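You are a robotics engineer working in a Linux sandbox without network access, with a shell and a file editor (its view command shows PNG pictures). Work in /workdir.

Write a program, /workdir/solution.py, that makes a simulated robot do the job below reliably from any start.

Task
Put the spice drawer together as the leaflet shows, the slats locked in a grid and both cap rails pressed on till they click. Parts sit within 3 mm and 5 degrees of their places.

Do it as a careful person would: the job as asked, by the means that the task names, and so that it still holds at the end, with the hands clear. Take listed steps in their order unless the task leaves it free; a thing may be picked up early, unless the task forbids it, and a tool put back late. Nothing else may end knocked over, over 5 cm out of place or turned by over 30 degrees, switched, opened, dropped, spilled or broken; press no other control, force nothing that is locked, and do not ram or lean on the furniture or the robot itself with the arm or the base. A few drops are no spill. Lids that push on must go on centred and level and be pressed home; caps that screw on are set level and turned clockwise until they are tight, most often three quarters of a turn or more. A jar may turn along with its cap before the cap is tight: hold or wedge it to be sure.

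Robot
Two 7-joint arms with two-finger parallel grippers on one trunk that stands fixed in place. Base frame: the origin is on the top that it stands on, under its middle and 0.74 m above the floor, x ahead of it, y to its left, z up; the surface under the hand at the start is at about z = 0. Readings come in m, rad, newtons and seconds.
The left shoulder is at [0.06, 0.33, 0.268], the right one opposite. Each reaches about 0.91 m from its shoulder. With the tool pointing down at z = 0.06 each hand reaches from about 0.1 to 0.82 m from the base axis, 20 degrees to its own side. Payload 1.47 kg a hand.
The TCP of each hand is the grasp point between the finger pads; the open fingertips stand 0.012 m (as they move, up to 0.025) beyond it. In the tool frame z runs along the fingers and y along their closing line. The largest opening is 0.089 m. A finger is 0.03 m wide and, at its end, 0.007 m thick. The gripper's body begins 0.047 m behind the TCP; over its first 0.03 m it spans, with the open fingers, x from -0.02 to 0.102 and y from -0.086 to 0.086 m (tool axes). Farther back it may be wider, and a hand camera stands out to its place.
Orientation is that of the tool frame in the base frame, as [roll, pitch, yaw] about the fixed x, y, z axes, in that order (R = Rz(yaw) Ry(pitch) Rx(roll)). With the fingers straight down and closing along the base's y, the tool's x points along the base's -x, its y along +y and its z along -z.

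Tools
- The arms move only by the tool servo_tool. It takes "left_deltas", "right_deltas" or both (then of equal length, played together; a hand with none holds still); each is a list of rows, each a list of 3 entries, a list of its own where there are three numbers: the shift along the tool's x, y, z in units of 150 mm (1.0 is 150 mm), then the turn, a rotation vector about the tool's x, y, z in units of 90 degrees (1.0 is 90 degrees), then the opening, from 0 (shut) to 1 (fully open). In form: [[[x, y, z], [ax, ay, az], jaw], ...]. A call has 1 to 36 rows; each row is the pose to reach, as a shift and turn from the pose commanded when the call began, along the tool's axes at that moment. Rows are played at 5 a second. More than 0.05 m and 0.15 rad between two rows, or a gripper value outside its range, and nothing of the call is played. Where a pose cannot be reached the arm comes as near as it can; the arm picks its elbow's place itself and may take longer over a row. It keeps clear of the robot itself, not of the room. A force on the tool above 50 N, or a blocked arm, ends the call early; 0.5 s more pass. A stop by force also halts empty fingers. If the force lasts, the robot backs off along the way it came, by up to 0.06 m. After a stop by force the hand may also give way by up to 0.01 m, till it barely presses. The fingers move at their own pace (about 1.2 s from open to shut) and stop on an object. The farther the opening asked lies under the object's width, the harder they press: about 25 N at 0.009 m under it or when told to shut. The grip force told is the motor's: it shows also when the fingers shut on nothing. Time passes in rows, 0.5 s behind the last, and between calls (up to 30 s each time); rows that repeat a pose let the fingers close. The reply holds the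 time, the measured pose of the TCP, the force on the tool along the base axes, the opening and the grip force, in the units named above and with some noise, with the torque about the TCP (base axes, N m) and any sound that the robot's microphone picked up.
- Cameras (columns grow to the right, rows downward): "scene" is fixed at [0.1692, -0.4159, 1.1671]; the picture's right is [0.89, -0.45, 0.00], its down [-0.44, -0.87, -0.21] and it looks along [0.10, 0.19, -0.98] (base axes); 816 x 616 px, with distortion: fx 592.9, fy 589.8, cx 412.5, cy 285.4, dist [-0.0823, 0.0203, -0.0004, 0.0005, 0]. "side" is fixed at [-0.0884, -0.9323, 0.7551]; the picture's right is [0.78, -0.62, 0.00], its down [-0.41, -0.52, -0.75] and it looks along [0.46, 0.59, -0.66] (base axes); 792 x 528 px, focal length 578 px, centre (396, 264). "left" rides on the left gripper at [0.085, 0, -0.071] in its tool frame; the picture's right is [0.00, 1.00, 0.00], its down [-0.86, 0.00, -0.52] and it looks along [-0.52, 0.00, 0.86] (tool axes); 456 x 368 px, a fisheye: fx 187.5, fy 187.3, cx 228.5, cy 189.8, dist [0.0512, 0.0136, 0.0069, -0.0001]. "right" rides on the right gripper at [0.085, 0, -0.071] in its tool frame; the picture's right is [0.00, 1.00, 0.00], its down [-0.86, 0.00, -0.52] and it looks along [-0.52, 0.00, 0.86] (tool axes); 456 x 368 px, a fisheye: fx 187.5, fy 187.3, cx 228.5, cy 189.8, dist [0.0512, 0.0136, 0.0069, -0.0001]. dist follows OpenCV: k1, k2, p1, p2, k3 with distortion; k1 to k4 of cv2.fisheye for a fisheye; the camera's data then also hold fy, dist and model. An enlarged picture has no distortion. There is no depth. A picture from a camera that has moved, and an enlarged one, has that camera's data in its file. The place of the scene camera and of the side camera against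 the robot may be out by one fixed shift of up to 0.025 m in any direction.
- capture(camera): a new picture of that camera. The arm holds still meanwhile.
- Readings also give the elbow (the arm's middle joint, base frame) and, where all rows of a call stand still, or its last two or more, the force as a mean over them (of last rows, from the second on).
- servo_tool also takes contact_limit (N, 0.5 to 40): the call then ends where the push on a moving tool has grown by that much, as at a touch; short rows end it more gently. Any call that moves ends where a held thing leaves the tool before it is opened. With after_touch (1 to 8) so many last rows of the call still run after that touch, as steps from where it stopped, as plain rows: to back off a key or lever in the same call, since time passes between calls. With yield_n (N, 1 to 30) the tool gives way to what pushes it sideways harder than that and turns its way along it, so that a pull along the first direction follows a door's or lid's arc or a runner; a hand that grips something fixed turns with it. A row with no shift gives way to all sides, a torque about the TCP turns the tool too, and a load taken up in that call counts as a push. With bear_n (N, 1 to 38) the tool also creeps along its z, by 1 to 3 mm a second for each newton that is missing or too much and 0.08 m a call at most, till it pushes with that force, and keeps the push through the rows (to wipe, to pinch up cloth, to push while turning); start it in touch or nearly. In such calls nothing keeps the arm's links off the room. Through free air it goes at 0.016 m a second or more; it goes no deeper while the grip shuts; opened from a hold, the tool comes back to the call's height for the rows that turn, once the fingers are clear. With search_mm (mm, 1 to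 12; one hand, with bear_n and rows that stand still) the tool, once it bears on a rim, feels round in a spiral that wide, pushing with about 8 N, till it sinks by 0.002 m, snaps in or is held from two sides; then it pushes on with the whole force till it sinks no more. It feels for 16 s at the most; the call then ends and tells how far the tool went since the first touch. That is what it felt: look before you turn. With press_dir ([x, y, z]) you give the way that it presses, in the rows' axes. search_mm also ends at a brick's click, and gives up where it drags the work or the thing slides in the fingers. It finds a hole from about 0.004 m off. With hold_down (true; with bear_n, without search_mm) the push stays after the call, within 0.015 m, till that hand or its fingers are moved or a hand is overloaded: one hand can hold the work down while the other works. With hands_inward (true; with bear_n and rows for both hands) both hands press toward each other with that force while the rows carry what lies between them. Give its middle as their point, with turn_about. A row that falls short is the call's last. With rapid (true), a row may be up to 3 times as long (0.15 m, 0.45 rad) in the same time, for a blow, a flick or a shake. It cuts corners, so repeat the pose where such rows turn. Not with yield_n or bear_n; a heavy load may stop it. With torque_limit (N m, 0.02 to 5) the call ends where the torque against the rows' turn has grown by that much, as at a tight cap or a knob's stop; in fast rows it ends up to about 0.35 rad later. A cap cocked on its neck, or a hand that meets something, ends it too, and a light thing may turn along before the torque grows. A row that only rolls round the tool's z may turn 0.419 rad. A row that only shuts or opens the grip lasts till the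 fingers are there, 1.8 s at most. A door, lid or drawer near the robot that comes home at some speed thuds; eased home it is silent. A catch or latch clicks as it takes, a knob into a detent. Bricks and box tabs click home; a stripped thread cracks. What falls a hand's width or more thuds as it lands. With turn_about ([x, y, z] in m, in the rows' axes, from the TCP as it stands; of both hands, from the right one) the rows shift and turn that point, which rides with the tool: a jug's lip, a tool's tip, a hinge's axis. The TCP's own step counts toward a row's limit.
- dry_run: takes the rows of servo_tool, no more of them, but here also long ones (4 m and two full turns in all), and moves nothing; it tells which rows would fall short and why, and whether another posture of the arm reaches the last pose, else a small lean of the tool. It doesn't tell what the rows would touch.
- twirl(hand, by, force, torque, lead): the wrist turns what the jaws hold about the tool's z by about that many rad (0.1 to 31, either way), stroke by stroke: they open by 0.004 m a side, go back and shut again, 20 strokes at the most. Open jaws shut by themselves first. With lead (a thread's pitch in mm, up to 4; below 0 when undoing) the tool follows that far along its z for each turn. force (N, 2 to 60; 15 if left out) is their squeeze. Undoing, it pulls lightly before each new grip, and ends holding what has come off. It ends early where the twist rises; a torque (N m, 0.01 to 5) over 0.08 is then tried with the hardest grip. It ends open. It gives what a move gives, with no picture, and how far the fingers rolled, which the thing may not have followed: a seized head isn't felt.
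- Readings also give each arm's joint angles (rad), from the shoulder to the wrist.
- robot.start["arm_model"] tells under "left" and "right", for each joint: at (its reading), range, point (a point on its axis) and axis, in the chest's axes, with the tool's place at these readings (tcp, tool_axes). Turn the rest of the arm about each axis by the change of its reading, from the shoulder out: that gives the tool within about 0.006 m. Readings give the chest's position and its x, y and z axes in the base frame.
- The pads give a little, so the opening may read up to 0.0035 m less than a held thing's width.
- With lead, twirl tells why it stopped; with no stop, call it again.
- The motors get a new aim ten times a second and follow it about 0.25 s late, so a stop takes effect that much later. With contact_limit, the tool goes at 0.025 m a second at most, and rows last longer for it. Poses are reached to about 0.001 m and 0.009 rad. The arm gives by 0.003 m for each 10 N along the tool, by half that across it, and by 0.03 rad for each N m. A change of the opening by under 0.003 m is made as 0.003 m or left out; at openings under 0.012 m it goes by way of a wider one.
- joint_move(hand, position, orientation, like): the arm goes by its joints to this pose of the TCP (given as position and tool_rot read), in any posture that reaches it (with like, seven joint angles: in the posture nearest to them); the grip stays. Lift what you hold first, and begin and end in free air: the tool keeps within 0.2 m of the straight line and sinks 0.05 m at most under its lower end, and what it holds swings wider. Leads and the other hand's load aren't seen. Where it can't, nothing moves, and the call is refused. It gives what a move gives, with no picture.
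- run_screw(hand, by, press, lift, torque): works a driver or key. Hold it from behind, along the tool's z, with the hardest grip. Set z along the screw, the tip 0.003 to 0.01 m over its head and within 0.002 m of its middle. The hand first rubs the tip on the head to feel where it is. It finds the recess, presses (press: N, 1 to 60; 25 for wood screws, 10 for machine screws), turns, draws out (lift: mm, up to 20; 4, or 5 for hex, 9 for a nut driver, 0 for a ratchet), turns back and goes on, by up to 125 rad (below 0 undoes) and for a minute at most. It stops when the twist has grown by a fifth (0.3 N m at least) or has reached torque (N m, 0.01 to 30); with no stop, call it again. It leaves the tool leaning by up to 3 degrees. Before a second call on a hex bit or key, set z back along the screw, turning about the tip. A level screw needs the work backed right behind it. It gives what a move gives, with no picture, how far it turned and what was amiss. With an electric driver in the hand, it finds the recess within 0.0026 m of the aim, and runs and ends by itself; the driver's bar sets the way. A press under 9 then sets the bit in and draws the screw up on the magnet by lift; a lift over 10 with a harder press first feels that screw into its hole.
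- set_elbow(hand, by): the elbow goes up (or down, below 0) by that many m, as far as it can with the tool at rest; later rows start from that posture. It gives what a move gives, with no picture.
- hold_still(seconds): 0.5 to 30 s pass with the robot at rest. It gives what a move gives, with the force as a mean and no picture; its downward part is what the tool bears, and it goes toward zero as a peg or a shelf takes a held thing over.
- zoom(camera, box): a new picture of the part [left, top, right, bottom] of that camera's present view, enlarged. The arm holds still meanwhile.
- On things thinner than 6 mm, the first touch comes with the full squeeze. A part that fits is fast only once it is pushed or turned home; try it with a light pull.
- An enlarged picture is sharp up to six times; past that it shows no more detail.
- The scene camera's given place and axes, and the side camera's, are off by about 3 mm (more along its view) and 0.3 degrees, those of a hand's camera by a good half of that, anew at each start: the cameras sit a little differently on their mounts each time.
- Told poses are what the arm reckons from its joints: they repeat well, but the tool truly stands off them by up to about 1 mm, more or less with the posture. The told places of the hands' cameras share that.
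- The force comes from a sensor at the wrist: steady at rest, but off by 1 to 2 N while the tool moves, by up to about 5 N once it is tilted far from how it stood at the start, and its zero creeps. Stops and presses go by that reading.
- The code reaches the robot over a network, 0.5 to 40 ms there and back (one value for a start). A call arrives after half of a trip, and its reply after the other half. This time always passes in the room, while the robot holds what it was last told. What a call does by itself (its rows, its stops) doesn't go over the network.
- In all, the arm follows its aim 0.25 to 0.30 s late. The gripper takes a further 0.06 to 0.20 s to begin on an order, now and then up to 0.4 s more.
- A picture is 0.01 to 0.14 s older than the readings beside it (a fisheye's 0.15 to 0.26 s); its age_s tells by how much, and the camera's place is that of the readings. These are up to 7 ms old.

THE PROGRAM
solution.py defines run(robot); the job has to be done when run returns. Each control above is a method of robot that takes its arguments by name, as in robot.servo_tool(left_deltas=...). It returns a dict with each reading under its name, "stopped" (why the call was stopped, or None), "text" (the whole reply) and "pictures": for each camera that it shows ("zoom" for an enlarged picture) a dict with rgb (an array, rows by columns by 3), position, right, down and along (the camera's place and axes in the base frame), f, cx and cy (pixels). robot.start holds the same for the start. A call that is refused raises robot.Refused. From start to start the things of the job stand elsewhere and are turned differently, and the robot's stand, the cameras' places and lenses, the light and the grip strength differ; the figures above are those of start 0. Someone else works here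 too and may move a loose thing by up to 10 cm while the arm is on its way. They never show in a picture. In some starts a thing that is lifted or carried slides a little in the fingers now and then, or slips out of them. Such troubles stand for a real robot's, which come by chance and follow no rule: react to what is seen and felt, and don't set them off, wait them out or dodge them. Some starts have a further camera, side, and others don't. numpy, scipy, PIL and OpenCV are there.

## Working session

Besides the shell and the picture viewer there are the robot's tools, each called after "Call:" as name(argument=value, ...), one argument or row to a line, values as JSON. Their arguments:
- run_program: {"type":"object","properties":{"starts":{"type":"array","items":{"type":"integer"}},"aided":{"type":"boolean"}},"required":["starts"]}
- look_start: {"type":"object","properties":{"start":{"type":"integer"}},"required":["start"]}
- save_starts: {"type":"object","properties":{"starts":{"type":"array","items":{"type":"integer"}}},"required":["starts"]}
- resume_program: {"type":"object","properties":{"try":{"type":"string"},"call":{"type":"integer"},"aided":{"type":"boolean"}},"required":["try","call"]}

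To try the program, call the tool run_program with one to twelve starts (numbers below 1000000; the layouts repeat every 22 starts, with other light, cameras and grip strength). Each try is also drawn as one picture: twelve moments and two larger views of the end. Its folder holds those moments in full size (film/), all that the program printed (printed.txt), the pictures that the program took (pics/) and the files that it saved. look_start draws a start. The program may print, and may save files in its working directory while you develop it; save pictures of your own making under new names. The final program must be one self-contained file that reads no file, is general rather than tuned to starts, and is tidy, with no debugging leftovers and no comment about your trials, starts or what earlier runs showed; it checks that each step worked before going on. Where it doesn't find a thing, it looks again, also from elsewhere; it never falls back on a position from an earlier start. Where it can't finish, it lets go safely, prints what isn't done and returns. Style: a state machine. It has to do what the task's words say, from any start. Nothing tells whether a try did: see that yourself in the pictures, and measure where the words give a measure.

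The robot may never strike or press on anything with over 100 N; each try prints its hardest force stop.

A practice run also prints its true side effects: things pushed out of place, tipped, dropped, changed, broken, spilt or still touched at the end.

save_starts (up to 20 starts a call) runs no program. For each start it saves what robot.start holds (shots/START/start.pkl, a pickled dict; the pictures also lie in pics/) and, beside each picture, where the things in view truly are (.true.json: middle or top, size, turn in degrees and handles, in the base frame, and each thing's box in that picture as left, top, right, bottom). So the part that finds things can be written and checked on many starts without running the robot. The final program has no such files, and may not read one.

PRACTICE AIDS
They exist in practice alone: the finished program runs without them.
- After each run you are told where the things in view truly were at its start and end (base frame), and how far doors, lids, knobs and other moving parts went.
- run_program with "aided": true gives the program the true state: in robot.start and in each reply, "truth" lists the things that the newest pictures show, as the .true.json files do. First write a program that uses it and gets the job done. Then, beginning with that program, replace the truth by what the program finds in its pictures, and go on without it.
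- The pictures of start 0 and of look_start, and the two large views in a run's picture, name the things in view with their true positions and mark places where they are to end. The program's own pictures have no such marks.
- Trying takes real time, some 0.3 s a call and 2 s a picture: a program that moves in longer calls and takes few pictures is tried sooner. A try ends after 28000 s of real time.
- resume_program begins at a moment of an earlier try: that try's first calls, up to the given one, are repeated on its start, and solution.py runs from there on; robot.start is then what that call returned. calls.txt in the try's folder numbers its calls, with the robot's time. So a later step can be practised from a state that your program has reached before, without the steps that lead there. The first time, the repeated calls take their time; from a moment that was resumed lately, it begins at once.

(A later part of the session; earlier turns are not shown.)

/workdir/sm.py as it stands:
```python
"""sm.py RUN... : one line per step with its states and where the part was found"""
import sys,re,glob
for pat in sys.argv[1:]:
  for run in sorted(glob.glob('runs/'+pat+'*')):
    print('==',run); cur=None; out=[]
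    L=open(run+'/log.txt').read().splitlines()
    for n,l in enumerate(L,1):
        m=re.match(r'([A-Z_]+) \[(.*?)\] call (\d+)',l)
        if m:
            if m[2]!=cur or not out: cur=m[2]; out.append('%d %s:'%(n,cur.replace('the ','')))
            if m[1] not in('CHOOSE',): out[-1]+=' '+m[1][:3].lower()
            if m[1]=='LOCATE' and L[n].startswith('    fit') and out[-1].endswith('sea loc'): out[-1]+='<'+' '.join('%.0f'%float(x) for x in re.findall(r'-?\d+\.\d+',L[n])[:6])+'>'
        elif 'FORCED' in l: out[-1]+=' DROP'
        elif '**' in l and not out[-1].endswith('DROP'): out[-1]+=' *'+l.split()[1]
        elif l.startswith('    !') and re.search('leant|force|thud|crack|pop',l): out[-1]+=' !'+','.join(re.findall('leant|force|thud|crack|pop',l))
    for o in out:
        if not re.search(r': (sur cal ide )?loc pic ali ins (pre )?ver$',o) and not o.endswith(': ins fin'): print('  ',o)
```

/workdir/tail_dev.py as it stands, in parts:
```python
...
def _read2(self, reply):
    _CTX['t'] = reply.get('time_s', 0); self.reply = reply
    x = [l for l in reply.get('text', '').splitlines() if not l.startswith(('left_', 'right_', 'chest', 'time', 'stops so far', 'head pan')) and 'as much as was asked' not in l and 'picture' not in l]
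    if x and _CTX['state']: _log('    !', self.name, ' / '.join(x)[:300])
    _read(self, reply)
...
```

Call:
run_program(
  starts=[29,30,31,32,33,34],
)

```text
start 29: the program ran to its end; ended at 740 s after 409 calls; force stops 0; side effects: none; picture: runs/026_start29/film.png
truly, at the start (base frame, m): drawer back panel middle [0.33, 0.025, 0.04], turned -180.0 degrees; spice drawer front middle [0.33, -0.499, 0.055], turned 0.0 degrees; short divider slat middle [0.33, 0.078, 0.032], turned 0.0 degrees; short divider slat middle [0.33, 0.126, 0.032], turned 0.0 degrees; short divider slat middle [0.33, 0.174, 0.032], turned 0.0 degrees; long divider slat middle [0.33, -0.385, 0.032], turned 0.0 degrees; long divider slat middle [0.33, -0.433, 0.032], turned 0.0 degrees; cap rail middle [0.245, 0.27, 0.007], turned 85.0 degrees; cap rail middle [0.261, -0.637, 0.007], turned 87.0 degrees; drawer leaflet middle [0.591, -0.107, 0.133], turned -88.0 degrees; drawer frame middle [0.315, -0.18, 0.046], turned -90.0 degrees
truly, at the end (base frame, m): drawer back panel middle [0.42, -0.18, 0.043], turned 90.0 degrees; spice drawer front middle [0.189, -0.179, 0.058], turned -90.0 degrees; short divider slat middle [0.315, -0.247, 0.035], turned 0.0 degrees; short divider slat middle [0.315, -0.18, 0.035], turned 0.0 degrees; short divider slat middle [0.315, -0.112, 0.035], turned 0.0 degrees; long divider slat middle [0.349, -0.179, 0.035], turned 90.0 degrees; long divider slat middle [0.282, -0.179, 0.035], turned 90.0 degrees; cap rail middle [0.315, -0.042, 0.086], turned 90.0 degrees; cap rail middle [0.315, -0.318, 0.086], turned 90.0 degrees
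The drawer is assembled.
extra {'align': 1, 'insert': 1} t=740 cpu=118

start 30: the program ran to its end; ended at 1154 s after 691 calls; force stops 0; side effects: none; picture: runs/026_start30/film.png
truly, at the start (base frame, m): drawer back panel middle [0.33, 0.025, 0.04], turned -180.0 degrees; spice drawer front middle [0.33, -0.499, 0.055], turned 0.0 degrees; short divider slat middle [0.33, 0.078, 0.032], turned 0.0 degrees; short divider slat middle [0.33, 0.126, 0.032], turned 0.0 degrees; short divider slat middle [0.33, 0.174, 0.032], turned 0.0 degrees; long divider slat middle [0.33, -0.385, 0.032], turned 0.0 degrees; long divider slat middle [0.33, -0.433, 0.032], turned 0.0 degrees; cap rail middle [0.35, 0.315, 0.007], turned 91.0 degrees; cap rail middle [0.337, -0.668, 0.007], turned -59.0 degrees; drawer leaflet middle [0.586, -0.13, 0.133], turned -91.0 degrees; drawer frame middle [0.315, -0.18, 0.046], turned -90.0 degrees
truly, at the end (base frame, m): drawer back panel middle [0.419, -0.18, 0.043], turned 90.0 degrees; spice drawer front middle [0.189, -0.18, 0.058], turned -90.0 degrees; short divider slat middle [0.315, -0.247, 0.035], turned 0.0 degrees; short divider slat middle [0.315, -0.18, 0.035], turned 0.0 degrees; short divider slat middle [0.315, -0.113, 0.035], turned 0.0 degrees; long divider slat middle [0.349, -0.18, 0.035], turned 90.0 degrees; long divider slat middle [0.282, -0.18, 0.035], turned 90.0 degrees; cap rail middle [0.315, -0.042, 0.086], turned 90.0 degrees; cap rail middle [0.315, -0.318, 0.086], turned -90.0 degrees
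The drawer is assembled.
extra {'locate': 5, 'pick': 2, 'align': 3, 'insert': 1, 'DROPPED': 2, 'search': 5, 'verify': 1, 'dislodge': 3} t=1154 cpu=174

start 31: the program ran to its end; ended at 834 s after 460 calls; force stops 0; side effects: none; picture: runs/026_start31/film.png
truly, at the start (base frame, m): drawer back panel middle [0.33, 0.025, 0.04], turned -180.0 degrees; spice drawer front middle [0.33, -0.499, 0.055], turned 0.0 degrees; short divider slat middle [0.33, 0.078, 0.032], turned 0.0 degrees; short divider slat middle [0.33, 0.126, 0.032], turned 0.0 degrees; short divider slat middle [0.33, 0.174, 0.032], turned 0.0 degrees; long divider slat middle [0.33, -0.385, 0.032], turned 0.0 degrees; long divider slat middle [0.33, -0.433, 0.032], turned 0.0 degrees; cap rail middle [0.33, 0.326, 0.007], turned -109.0 degrees; cap rail middle [0.255, -0.63, 0.007], turned -98.0 degrees; drawer frame middle [0.315, -0.18, 0.046], turned -90.0 degrees; drawer leaflet middle [0.59, -0.069, 0.133], turned -88.0 degrees
truly, at the end (base frame, m): drawer back panel middle [0.419, -0.179, 0.043], turned 90.0 degrees; spice drawer front middle [0.188, -0.179, 0.058], turned -90.0 degrees; short divider slat middle [0.315, -0.247, 0.035], turned 0.0 degrees; short divider slat middle [0.315, -0.18, 0.035], turned 0.0 degrees; short divider slat middle [0.315, -0.113, 0.035], turned 0.0 degrees; long divider slat middle [0.349, -0.179, 0.035], turned 90.0 degrees; long divider slat middle [0.282, -0.18, 0.035], turned 90.0 degrees; cap rail middle [0.315, -0.042, 0.086], turned -90.0 degrees; cap rail middle [0.315, -0.318, 0.086], turned -90.0 degrees
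The drawer is assembled.
extra {'locate': 1, 'pick': 1, 'align': 1, 'insert': 1, 'verify': 3, 'press': 2} t=834 cpu=70

start 32: the program ran to its end; ended at 971 s after 535 calls; force stops 0; side effects: none; picture: runs/026_start32/film.png
truly, at the start (base frame, m): drawer back panel middle [0.33, 0.025, 0.04], turned 180.0 degrees; spice drawer front middle [0.33, -0.499, 0.055], turned 0.0 degrees; short divider slat middle [0.33, 0.078, 0.032], turned 0.0 degrees; short divider slat middle [0.33, 0.126, 0.032], turned 0.0 degrees; short divider slat middle [0.33, 0.174, 0.032], turned 0.0 degrees; long divider slat middle [0.33, -0.385, 0.032], turned 0.0 degrees; long divider slat middle [0.33, -0.433, 0.032], turned 0.0 degrees; cap rail middle [0.38, 0.284, 0.007], turned -85.0 degrees; cap rail middle [0.3, -0.673, 0.007], turned 38.0 degrees; drawer leaflet middle [0.606, -0.055, 0.133], turned -94.0 degrees; drawer frame middle [0.315, -0.18, 0.046], turned -90.0 degrees
truly, at the end (base frame, m): drawer back panel middle [0.419, -0.18, 0.043], turned 90.0 degrees; spice drawer front middle [0.188, -0.18, 0.058], turned -90.0 degrees; short divider slat middle [0.315, -0.247, 0.035], turned 0.0 degrees; short divider slat middle [0.315, -0.18, 0.035], turned 0.0 degrees; short divider slat middle [0.315, -0.113, 0.035], turned 0.0 degrees; long divider slat middle [0.348, -0.18, 0.035], turned 90.0 degrees; long divider slat middle [0.281, -0.181, 0.035], turned 90.0 degrees; cap rail middle [0.315, -0.042, 0.086], turned -90.0 degrees; cap rail middle [0.315, -0.318, 0.086], turned 90.0 degrees
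The drawer is assembled.
extra {'locate': 3, 'pick': 1, 'align': 1, 'DROPPED': 1, 'search': 3, 'dislodge': 1} t=971 cpu=143

start 33: the program ran to its end; ended at 1015 s after 508 calls; force stops 0; side effects: none; picture: runs/026_start33/film.png
truly, at the start (base frame, m): drawer back panel middle [0.33, 0.025, 0.04], turned 180.0 degrees; spice drawer front middle [0.33, -0.499, 0.055], turned 0.0 degrees; short divider slat middle [0.33, 0.078, 0.032], turned 0.0 degrees; short divider slat middle [0.33, 0.126, 0.032], turned 0.0 degrees; short divider slat middle [0.33, 0.174, 0.032], turned 0.0 degrees; long divider slat middle [0.33, -0.385, 0.032], turned 0.0 degrees; long divider slat middle [0.33, -0.433, 0.032], turned 0.0 degrees; cap rail middle [0.386, 0.306, 0.007], turned 57.0 degrees; cap rail middle [0.326, -0.658, 0.007], turned -112.0 degrees; drawer frame middle [0.315, -0.18, 0.046], turned -90.0 degrees; drawer leaflet middle [0.596, -0.235, 0.133], turned -88.0 degrees
truly, at the end (base frame, m): drawer back panel middle [0.418, -0.183, 0.043], turned 90.0 degrees; spice drawer front middle [0.187, -0.182, 0.058], turned -90.0 degrees; short divider slat middle [0.313, -0.249, 0.035], turned 0.0 degrees; short divider slat middle [0.314, -0.182, 0.035], turned 0.0 degrees; short divider slat middle [0.314, -0.115, 0.035], turned 0.0 degrees; long divider slat middle [0.348, -0.182, 0.035], turned 90.0 degrees; long divider slat middle [0.28, -0.182, 0.035], turned 89.0 degrees; cap rail middle [0.315, -0.044, 0.086], turned 90.0 degrees; cap rail middle [0.313, -0.32, 0.086], turned -90.0 degrees
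The drawer is assembled.
extra {'locate': 3, 'pick': 2, 'align': 3, 'verify': 1, 'DROPPED': 3, 'search': 3, 'hand_over': 1} t=1015 cpu=144

start 34: the program ran to its end; ended at 978 s after 493 calls; force stops 0; side effects: none; picture: runs/026_start34/film.png
truly, at the start (base frame, m): drawer back panel middle [0.33, 0.025, 0.04], turned 180.0 degrees; spice drawer front middle [0.33, -0.499, 0.055], turned 0.0 degrees; short divider slat middle [0.33, 0.078, 0.032], turned 0.0 degrees; short divider slat middle [0.33, 0.126, 0.032], turned 0.0 degrees; short divider slat middle [0.33, 0.174, 0.032], turned 0.0 degrees; long divider slat middle [0.33, -0.385, 0.032], turned 0.0 degrees; long divider slat middle [0.33, -0.433, 0.032], turned 0.0 degrees; cap rail middle [0.336, 0.303, 0.007], turned -57.0 degrees; cap rail middle [0.265, -0.621, 0.007], turned -102.0 degrees; drawer leaflet middle [0.592, -0.159, 0.133], turned -90.0 degrees; drawer frame middle [0.315, -0.18, 0.046], turned -90.0 degrees
truly, at the end (base frame, m): drawer back panel middle [0.42, -0.181, 0.043], turned 90.0 degrees; spice drawer front middle [0.189, -0.18, 0.058], turned -90.0 degrees; short divider slat middle [0.315, -0.248, 0.035], turned 0.0 degrees; short divider slat middle [0.316, -0.181, 0.035], turned 0.0 degrees; short divider slat middle [0.316, -0.114, 0.035], turned 0.0 degrees; long divider slat middle [0.349, -0.181, 0.035], turned 90.0 degrees; long divider slat middle [0.282, -0.18, 0.035], turned 90.0 degrees; cap rail middle [0.315, -0.042, 0.086], turned -90.0 degrees; cap rail middle [0.315, -0.318, 0.086], turned -90.0 degrees
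The drawer is assembled.
extra {'locate': 3, 'pick': 3, 'align': 3, 'DROPPED': 3, 'search': 3} t=978 cpu=130
```

```bash
cd /workdir && python sm.py 026; grep -n -B6 "\*\* Dropped" runs/026_start3[0234]/log.txt | grep -v "^--" | cut -c14-230 | grep -E "grasp|Dropped|^.{0,30}(ALIGN|PICK|INSERT|HAND)|!"
```

```text
== runs/026_start29
   646 right cap rail: loc pic ali ins ali ins pre ver
== runs/026_start30
   1 back panel: sur cal ide loc pic ali ins *Dropped sea ver loc pic ali ins ver
   286 right short slat: loc pic ali ali ins ver
   571 right cap rail: loc pic ali *Dropped sea loc dis sea loc dis sea loc dis sea loc pic ali ins pre ver
== runs/026_start31
   111 front: loc pic ali ins ver pre ver pre ver loc pic ali ins ver
== runs/026_start32
   1 back panel: sur cal ide loc pic ali *Dropped sea loc dis sea loc pic ali ins ver
   641 near long slat: loc sea loc pic ali ins ver
== runs/026_start33
   139 front: loc pic ali *Dropped sea loc pic han ali ali ins ver
   263 right short slat: loc pic ali ins *Dropped sea ver loc pic ali *Dropped sea ver
   667 left cap rail: loc loc pic ali ins pre ver
== runs/026_start34
   168 front: loc pic ali ali ins ver
   231 right short slat: loc pic *Dropped sea loc pic ali ins ver
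   324 middle short slat: loc pic ali *Dropped sea loc pic ali !thud *Dropped sea loc pic ali ins ver
t30/log.txt-89-    ! left left joints allow a turn about the tool's z of: [2.793, -4.014]
t30/log.txt-91-    ! left left joints allow a turn about the tool's z of: [2.793, -4.014]
t30/log.txt-93-    ! left left joints allow a turn about the tool's z of: [2.793, -4.014]
t30/log.txt:94:    ** Dropped ['(420.8 -181.3 102.4 | 179.91 -0.29 -89.90)', '(279.9 -560.3 330.3 | -179.98 0.11 0.00)']
t30/log.txt-580-    ! right right joints allow a turn about the tool's z of: [5.236, -1.571]
t30/log.txt-581-    ! right right joints allow a turn about the tool's z of: [5.236, -1.571]
t30/log.txt-583-    grasp right q 0 along 10 open 42 w 17.9 (10.0 0.0 26.8 | 180.00 0.00 -0.00)
t30/log.txt-584-ALIGN [the right cap rail] call 377 t=728 cpu=87
t30/log.txt-585-    ! right right joints allow a turn about the tool's z of: [5.236, -1.571] / stopped in row 4 (right hand): the held thing left the tool; the commanded pose is now the measured one
t30/log.txt:586:    ** Dropped ['(280.0 560.3 330.0 | 179.97 -0.11 0.00)', '(344.4 -662.6 115.9 | 178.99 0.00 31.11)']
t32/log.txt-132-    ! left left joints allow a turn about the tool's z of: [3.84, -2.094]
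t32/log.txt-133-    ! left left joints allow a turn about the tool's z of: [3.84, -2.094]
t32/log.txt-135-    grasp left q 0 along 0 open 36 w 11.9 (0.0 0.0 68.6 | 180.00 0.00 180.00)
t32/log.txt-136-ALIGN [the back panel] call 63 t=181 cpu=78
t32/log.txt-137-    ! left left joints allow a turn about the tool's z of: [3.84, -2.269] / stopped in row 6 (left hand): the held thing left the tool; the commanded pose is now the measured one
t32/log.txt:138:    ** Dropped ['(329.9 24.0 189.2 | -179.97 -0.29 0.00)', '(280.7 -560.0 329.8 | 179.98 0.29 0.00)']
t33/log.txt-150-    ! right right joints allow a turn about the tool's z of: [4.363, -2.618]
t33/log.txt-151-    ! right right joints allow a turn about the tool's z of: [4.363, -3.316]
t33/log.txt-153-    grasp right q 0 along 0 open 40 w 16.1 (0.0 -26.0 98.4 | 180.00 0.00 -0.00)
t33/log.txt-154-ALIGN [the front] call 102 t=249 cpu=70
t33/log.txt-155-    ! right right joints allow a turn about the tool's z of: [4.712, -3.491] / stopped in row 5 (right hand): the held thing left the tool; the commanded pose is now the measured one
t33/log.txt:156:    ** Dropped ['(280.4 559.7 330.0 | 179.79 0.11 -0.17)', '(328.7 -501.9 200.0 | 179.79 -0.23 0.11)']
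t33/log.txt-294-    ! left left joints allow a turn about the tool's z of: [4.712, -2.094]
t33/log.txt-296-    ! left left joints allow a turn about the tool's z of: [4.712, -2.094]
t33/log.txt-298-    ! left left joints allow a turn about the tool's z of: [4.712, -2.269] / stopped in row 5 (left hand): the held thing left the tool; the commanded pose is now the measured one
t33/log.txt:299:    ** Dropped ['(315.2 -248.1 93.3 | 179.79 0.17 0.57)', '(280.0 -559.6 329.7 | 179.97 0.00 0.00)']
t33/log.txt-347-    ! right right joints allow a turn about the tool's z of: [1.396, -3.491]
t33/log.txt-348-    ! right right joints allow a turn about the tool's z of: [3.491, -4.189]
t33/log.txt-350-    grasp right q 0 along 0 open 30 w 6.5 (0.0 0.0 52.8 | 180.00 0.00 -0.00)
t33/log.txt-351-ALIGN [the right short slat] call 243 t=554 cpu=115
t33/log.txt-352-    ! right right joints allow a turn about the tool's z of: [2.443, -4.538] / stopped in row 5 (right hand): the held thing left the tool; the commanded pose is now the measured one
t33/log.txt:353:    ** Dropped ['(280.1 559.8 330.5 | 179.91 0.00 0.11)', '(313.7 -247.5 167.4 | 173.78 -0.11 0.11)']
t34/log.txt-237-    ! left left joints allow a turn about the tool's z of: [3.665, -3.142]
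t34/log.txt-238-    ! left left joints allow a turn about the tool's z of: [3.665, -3.142]
t34/log.txt-239-    ! left left joints allow a turn about the tool's z of: [3.665, -3.142]
t34/log.txt-240-    ! left left joints allow a turn about the tool's z of: [3.665, -3.142]
t34/log.txt-241-    ! left left joints allow a turn about the tool's z of: [3.665, -3.142]
t34/log.txt-242-    ! left left joints allow a turn about the tool's z of: [3.665, -3.142] / stopped in row 6 (left hand): the held thing left the tool; the commanded pose is now the measured one
t34/log.txt:243:    ** Dropped ['(331.3 77.8 87.1 | -179.51 -0.11 0.11)', '(279.9 -559.8 330.3 | 179.79 0.11 0.11)']
t34/log.txt-333-    ! left left joints allow a turn about the tool's z of: [3.84, -2.443]
t34/log.txt-334-    ! left left joints allow a turn about the tool's z of: [4.538, -2.443]
t34/log.txt-336-    grasp left q 0 along 0 open 30 w 6.0 (0.0 0.0 52.8 | 180.00 0.00 -0.00)
t34/log.txt-337-ALIGN [the middle short slat] call 207 t=445 cpu=89
t34/log.txt-338-    ! left left joints allow a turn about the tool's z of: [4.538, -3.316] / stopped in row 4 (left hand): the held thing left the tool; the commanded pose is now the measured one
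t34/log.txt:339:    ** Dropped ['(330.1 126.1 155.0 | 179.11 -0.17 0.11)', '(279.9 -559.9 329.9 | -179.79 0.00 0.11)']
t34/log.txt-372-    ! left left joints allow a turn about the tool's z of: [3.84, -2.443]
t34/log.txt-373-    ! left left joints allow a turn about the tool's z of: [4.538, -2.443]
t34/log.txt-375-    grasp left q 0 along 0 open 30 w 6.0 (0.0 0.0 52.8 | 180.00 0.00 -0.00)
t34/log.txt-376-ALIGN [the middle short slat] call 237 t=511 cpu=102
t34/log.txt-377-    ! left left joints allow a turn about the tool's z of: [4.014, -2.094] / heard: thud / stopped in row 15 (left hand): the held thing left the tool; the commanded pose is now the measured one
t34/log.txt:378:    ** Dropped ['(342.7 -86.4 200.9 | 179.51 -0.11 -0.29)', '(279.9 -559.9 329.9 | -179.79 0.00 0.11)']
```

View /workdir/runs/026_start33/film.png

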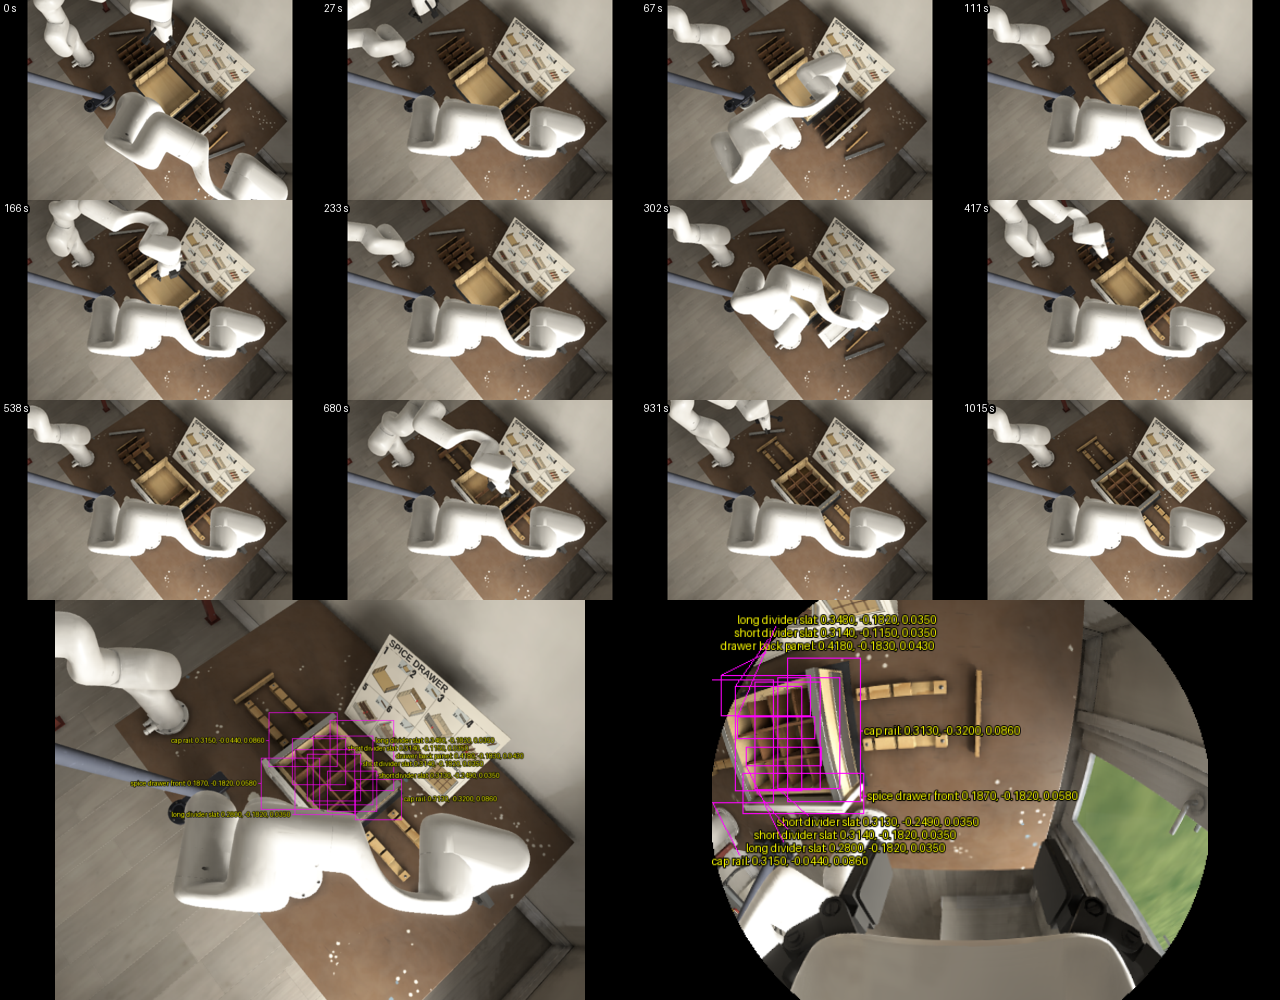

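```bash
cd /workdir && sed -i "s/'stops so far', 'head pan')) and/'stops so far', 'head pan')) and 'joints allow a turn' not in l and/" tail_dev.py; f() { sed -n "$2,$3p" runs/$1/log.txt | grep -v "joints allow a turn about the tool's z of: \[[-0-9., ]*\]$" | cut -c1-${4:-200}; }; f 026_start31 118 260; echo ------; f 026_start30 60 135
```

```text
      0.0 [ 0.    0.6  -5.9  -0.17 -0.03  0.04]
    grasp right q 0 along 0 open 40 w 16.0 (0.0 -26.0 98.4 | 180.00 0.00 -0.00)
ALIGN [the front] call 102 t=242 cpu=56
    fit frame v28-29 (314.9 -180.4 0.0 | 0.00 0.00 -0.11) step [-0.2  0.5  0.   0.   0.   0.4] sup 0.69 end 0.58 n 560 ev 189
    fit front v28-28 (230.9 -179.5 116.9 | -0.09 0.39 -89.70) step [ 0.1  0.1 -1.7 -3.2  4.7  1.5] sup 0.59 end 0.37 n 199 ev 47
INSERT [the front] call 105 t=248 cpu=57
      104.3 [ 0.2  -0.3   0.1   0.05  0.03  0.  ] False [ 0.2  0.3 -0.3  0.3]
      97.0 [ 0.    0.1   0.   -0.01  0.    0.01] False [-0.   0.3 -0.5  0.3]
      90.1 [ 0.1  -0.1   0.    0.01  0.01  0.  ] False [ 0.5 -0.4 -0.  -0.4]
      83.2 [ 0.2  -0.1  -0.1   0.02  0.02  0.  ] False [-1.2 -0.7  1.1 -0.7]
      76.5 [ 1.3   0.2   0.1   0.1  -0.07 -0.13] False [ 0.  -0.3  1.  -0.3]
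      69.2 [ 1.4  -0.1   0.3   0.1  -0.15 -0.08] False [0.5 0.  2.1 0. ]
      58.8 [ 0.7   0.1  -0.2   0.05 -0.03 -0.06] False [0.4 0.2 2.  0.2]
      49.3 [ 0.2   0.3  -0.2   0.03 -0.02 -0.01] False [0.4 0.  2.  0. ]
      38.9 [ 0.5   0.3  -0.1   0.07 -0.01  0.  ] False [ 0.4 -0.1  2.  -0.1]
      28.9 [ 0.6   0.5  -0.3   0.11  0.    0.01] False [0.7 0.3 1.7 0.3]
      19.1 [ 0.7   0.1   0.3   0.05 -0.06 -0.02] False [0.9 0.1 1.9 0.1]
      8.7 [ 1.1   0.2   0.    0.04 -0.04 -0.03] False [ 0.6 -0.2  1.6 -0.2]
      -0.6 [ 0.2  -0.1   0.2   0.12 -0.07 -0.02] False [ 0.9 -0.4  1.9 -0.4]
      -1.6 [-0.1  -0.1   0.6   0.04 -0.01  0.01] True [1.  0.1 2.6 0.1]
VERIFY [the front] call 124 t=276 cpu=57
    fit frame v30-31 (314.9 -180.5 -0.0 | -0.00 0.00 -0.07) step [-0.1 -0.2 -0.  -0.   0.   0.7] sup 0.65 end 0.55 n 555 ev 165
    fit front v30-31 (209.9 -179.2 5.8 | -0.13 1.05 -90.43) step [-0.1  0.1 -2.2 -2.2 18.4 -5.5] sup 0.57 end 0.55 n 1153 ev 255
      0.0 [1.33 5.08]
PRESS [the front] call 128 t=282 cpu=57
      1.4 [-1.2  -2.4   5.3  -0.04  0.03 -0.01] 0
      1.4 [-1.7  -2.2   9.2  -0.07  0.04 -0.03] 0
      1.4 [-2.   -1.8  12.7  -0.1   0.04 -0.04] 0
VERIFY [the front] call 137 t=298 cpu=57
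    fit frame v32-33 (315.0 -180.6 0.0 | -0.00 0.00 -0.06) step [ 0.1 -0.   0.  -0.   0.   0.2] sup 0.65 end 0.54 n 548 ev 166
    fit front v32-33 (210.2 -179.1 5.4 | 0.17 1.03 -90.48) step [-0.2  0.  -0.5  5.3 -0.4 -0.8] sup 0.57 end 0.58 n 1159 ev 259
      0.0 [1.65 5.41]
PRESS [the front] call 141 t=304 cpu=58
      1.7 [-1.4  -2.5   5.    0.05 -0.01  0.04] 0
      1.7 [-2.1  -2.6   8.9   0.01  0.01  0.  ] 0
      1.6 [-2.3  -2.1  12.7  -0.01  0.01 -0.02] 0
VERIFY [the front] call 150 t=320 cpu=58
    fit frame v34-35 (314.9 -180.4 -0.0 | -0.00 0.00 -0.08) step [-0.1  0.1 -0.  -0.   0.  -0.3] sup 0.67 end 0.55 n 548 ev 177
    fit front v34-35 (210.2 -179.1 5.4 | 0.19 1.03 -90.50) step [ 0.  -0.   0.1  0.3  0.1 -0.3] sup 0.58 end 0.58 n 1163 ev 266
      0.0 [1.61 5.35]
LOCATE [the front] call 154 t=326 cpu=58
    fit front v36-36 (211.1 -180.2 5.7 | 0.19 0.95 -90.00) step [ 1.2  1.   0.3 -0.1 -1.5  8.8] sup 0.77 end 0.44 n 397 ev 168
PICK [the front] call 157 t=333 cpu=59
      0.0 [ 0.8   0.3  -5.4  -0.03  0.14  0.01]
    grasp right q 0 along 0 open 40 w 16.0 (0.0 -26.0 98.4 | 180.00 0.00 180.00)
ALIGN [the front] call 163 t=343 cpu=59
    fit frame v37-38 (314.3 -180.3 -0.0 | -0.00 0.00 -0.06) step [-0.6  0.1 -0.  -0.   0.   0.3] sup 0.69 end 0.63 n 546 ev 184
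    fit front v37-37 (230.3 -181.5 120.4 | -0.22 -0.69 -90.27) step [-0.2  0.1 -0.2 -3.4 -9.6  1.2] sup 0.61 end 0.40 n 186 ev 49
INSERT [the front] call 166 t=346 cpu=59
      105.2 [-0.1  -0.1   0.2   0.01 -0.02  0.  ] False [-0.4  0.2 -1.2  0.2]
      98.3 [-0.1   0.1   0.6  -0.02 -0.03  0.  ] False [ 0.4  0.4 -0.4  0.4]
      91.8 [-0.1  -0.2   0.3   0.02 -0.02  0.  ] False [ 0.4  0.3 -0.4  0.3]
      84.1 [-0.2   0.1   0.5  -0.02 -0.04 -0.01] False [-0.5 -0.1  1.2 -0. ]
      77.3 [ 0.1   0.    0.6   0.06 -0.08 -0.05] False [-0.1  0.3  1.3  0.3]
      70.6 [ 2.4   0.3   1.5   0.03 -0.29  0.  ] False [ 0.9 -1.1  1.7 -1.1]
      63.5 [ 1.5   0.5   0.6  -0.01 -0.22 -0.01] False [ 1.  -0.8  1.8 -0.8]
      53.6 [ 1.2   0.1   0.3   0.05 -0.16  0.  ] False [ 1.1 -1.1  1.9 -1.1]
      43.2 [ 0.9  -0.2   0.2   0.01 -0.16  0.01] False [ 1.4 -1.1  2.2 -1.1]
      33.1 [ 0.4  -0.2  -0.1   0.   -0.12  0.  ] False [ 1.5 -1.1  2.3 -1.1]
      23.6 [ 0.5   0.    0.1   0.02 -0.1   0.  ] False [ 1.4 -1.   2.2 -1. ]
      12.9 [ 0.7   0.1  -0.1   0.02 -0.14  0.  ] False [ 1.4 -1.2  2.2 -1.2]
      3.5 [ 0.8  -0.3   0.   -0.03 -0.17 -0.02] False [ 1.3 -1.6  2.1 -1.6]
      -2.1 [ 0.1  -0.1   0.5  -0.01 -0.03  0.02] True [ 1.4 -0.6  2.2 -0.6]
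VERIFY [the front] call 185 t=373 cpu=59
------
      0.0 [ 0.5   0.5  -1.6   0.05  0.06 -0.02]
    grasp left q 0 along 0 open 36 w 12.0 (0.0 0.0 68.6 | 180.00 0.00 180.00)
ALIGN [the back panel] call 63 t=173 cpu=53
    fit frame v23-24 (315.7 -180.2 -0.0 | -0.00 -0.00 -0.05) step [ 0.9  0.2 -0.  -0.  -0.  -1.3] sup 0.76 end 0.74 n 783 ev 321
    fit back panel v23-23 (398.4 -180.3 119.1 | 0.21 -0.06 90.18) step [-0.   0.3 -0.8  0.  -2.5 -0.6] sup 0.80 end 0.63 n 82 ev 37
INSERT [the back panel] call 66 t=178 cpu=53
      104.9 [ 0.   -0.3   0.3   0.05  0.01  0.01] False [ 0.6  0.2 -0.5  0.2]
      98.3 [ 0.2  -0.3  -0.1   0.06  0.03  0.  ] False [-1.  -0.1  0.3 -0.1]
      90.4 [ 0.1  -0.2   0.    0.04  0.03  0.  ] False [-0.8 -0.3  0.5 -0.3]
      83.9 [ 0.5  -0.3   0.2   0.06  0.08  0.  ] False [ 0.6 -0.  -0.5 -0. ]
      76.9 [ 0.1  -0.1   0.    0.02  0.02  0.01] False [ 0.4 -0.2 -0.7 -0.2]
      70.3 [-0.3   0.    0.    0.07  0.06 -0.03] False [-0.3  0.  -0.9  0. ]
      62.9 [-0.2  -0.2   0.1   0.05  0.06  0.  ] False [-0.2  0.1 -0.8  0.1]
      53.3 [-0.1  -0.2   0.4   0.08  0.05 -0.04] False [-0.3 -0.1 -0.9 -0.1]
      43.5 [-1.7   2.1   1.4   0.03  0.09 -0.02] False [-0.5 -0.2 -1.  -0.2]
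      40.8 [-2.3  -0.7   0.6   0.02  0.09 -0.02] False [-0.5  0.4 -1.   0.4]
      31.6 [ 0.3  -0.2   0.4   0.05  0.05  0.  ] False [-0.7  1.2 -1.8  1.2]
    ** Dropped ['(420.8 -181.3 102.4 | 179.91 -0.29 -89.90)', '(279.9 -560.3 330.3 | -179.98 0.11 0.00)']
SEARCH [the back panel] call 79 t=197 cpu=53
    fit frame v25-31 (314.9 -180.6 0.0 | -0.00 -0.00 0.01) step [-0.8 -0.4  0.  -0.  -0.   1.1] sup 0.63 end 0.59 n 4645 ev 1307
    fit leaflet v25-31 (489.5 -129.2 5.3 | -30.13 -0.14 -90.81) step [-0.3 -0.3  0.  -3.8 -2.4 -2. ] sup 0.93 end 0.95 n 890 ev 520
    fit front v25-31 (329.6 -477.3 4.5 | -0.38 -0.22 0.28) step [-0.4 -0.6 -0.2 -3.1 -2.3  4.7] sup 0.58 end 0.53 n 2466 ev 567
    fit long slat v25-31 (329.6 -385.9 5.0 | 0.31 0.07 -179.93) step [ 0.6  0.1 -0.8 11.5  1.1  1.5] sup 0.71 end 0.62 n 1601 ev 580
    fit long slat v25-31 (329.5 -434.4 4.2 | 0.21 -0.10 -179.97) step [ 0.7  0.5 -1.7 -1.9 -1.1  1.1] sup 0.62 end 0.51 n 1377 ev 375
    fit cap rail v25-31 (349.8 312.8 -2.3 | 3.90 -0.08 1.52) step [-1.  -2.5 -2.3 62.7 -1.3  0.3] sup 0.63 end 0.61 n 311 ev 86
    fit cap rail v25-31 (336.1 -669.4 -1.0 | -1.05 -0.03 30.96) step [ 0.  -0.1 -1.2  0.3 -0.3  1.3] sup 0.74 end 0.60 n 382 ev 150
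    fit short slat v25-31 (329.4 77.6 4.5 | -0.07 0.16 0.09) step [ -0.5  -0.1   0.5 -13.8   3.8   2.4] sup 0.63 end 0.70 n 1250 ev 356
    fit short slat v25-31 (329.8 173.0 5.8 | 1.01 0.21 -179.96) step [ 0.4  0.1  1.9 22.4  1.8  1.6] sup 0.60 end 0.65 n 377 ev 93
    fit short slat v25-31 (329.7 122.1 4.5 | 4.07 0.14 179.91) step [ 0.6  1.7 -0.1 71.3 -0.2 -0.8] sup 0.56 end 0.61 n 671 ev 138
    fit back panel v25-31 (418.9 -180.5 10.2 | -0.08 -0.30 89.89) step [-0.1  1.   2.2 -1.4 -5.3 -2. ] sup 0.68 end 0.44 n 1866 ev 609
    fit back panel v25-31 (418.9 -180.4 10.3 | -0.08 -0.34 89.89) step [-1.4 -0.   0.1  0.1 -0.7 -0.1] sup 0.68 end 0.44 n 1866 ev 609
    fit back panel v25-31 (419.0 -180.8 10.5 | 0.08 0.25 -90.12) step [ 0.3  0.   0.2  0.  -1.6 -0.1] sup 0.56 end 0.18 n 1929 ev 396
    fit back panel v25-31 (418.9 -179.9 80.4 | 179.93 -0.30 89.86) step [ 0.9  0.  -0.1  0.1 -0.7  0.5] sup 0.59 end 0.23 n 1832 ev 442
    fit back panel v25-31 (418.9 -180.5 80.4 | -179.94 0.32 -90.11) step [-0.3 -0.  -0.1 -0.4  0.3  0. ] sup 0.68 end 0.42 n 1759 ev 589
    fit back panel v25-31 (329.3 26.9 11.8 | -0.41 1.95 -179.05) step [ 1.9 -2.   6.6 -0.5 32.  17.1] sup 0.17 end 0.18 n 2480 ev -449
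    fit back panel v25-31 (420.4 -212.7 20.3 | 0.17 -7.65 -88.98) step [-2.6 -0.4 -5.7 36.5 46.9 -1.8] sup 0.35 end 0.18 n 2000 ev -3
    fit back panel v25-31 (419.1 -216.2 12.0 | 0.08 -1.44 -89.95) step [  1.7  -1.4  -8.9  -3.  108.3 -17.2] sup 0.47 end 0.19 n 2043 ev 241
    fit back panel v25-31 (419.0 -214.5 11.0 | -0.06 0.88 90.01) step [ 1.4  0.1 -0.9  0.4 -9.7 -0.8] sup 0.51 end 0.18 n 1934 ev 315
    fit back panel v25-31 (418.9 -215.1 81.1 | -179.97 -0.94 -90.00) step [ 0.4  0.1  0.9 -0.8 -8.6  0.9] sup 0.54 end 0.22 n 1848 ev 348
    fit back panel v25-31 (418.8 -212.5 80.9 | 179.85 0.87 89.98) step [ 2.3 -0.1  1.  -1.2  9.9  1.2] sup 0.51 end 0.18 n 1914 ev 302
    fit back panel v25-31 (418.9 -179.6 10.3 | 0.05 0.31 -90.17) step [ 0.1  1.   2.2 48.5 -2.6 22.2] sup 0.55 end 0.19 n 1945 ev 395
    fit back panel v25-31 (419.0 -183.0 10.4 | 0.08 0.15 -90.10) step [-1.1  0.   0.2  0.6 -2.8  1.1] sup 0.56 end 0.18 n 1909 ev 399
    fit back panel v25-31 (418.9 -180.9 10.2 | -0.09 -0.19 89.91) step [ 2.   0.  -0.2 -0.1 -0.7  0.1] sup 0.67 end 0.44 n 1867 ev 604
    fit back panel v25-31 (418.9 -181.4 80.3 | -179.93 0.17 -90.09) step [-1.9  0.   0.1 -0.2 -0.3 -0.2] sup 0.68 end 0.42 n 1761 ev 589
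```

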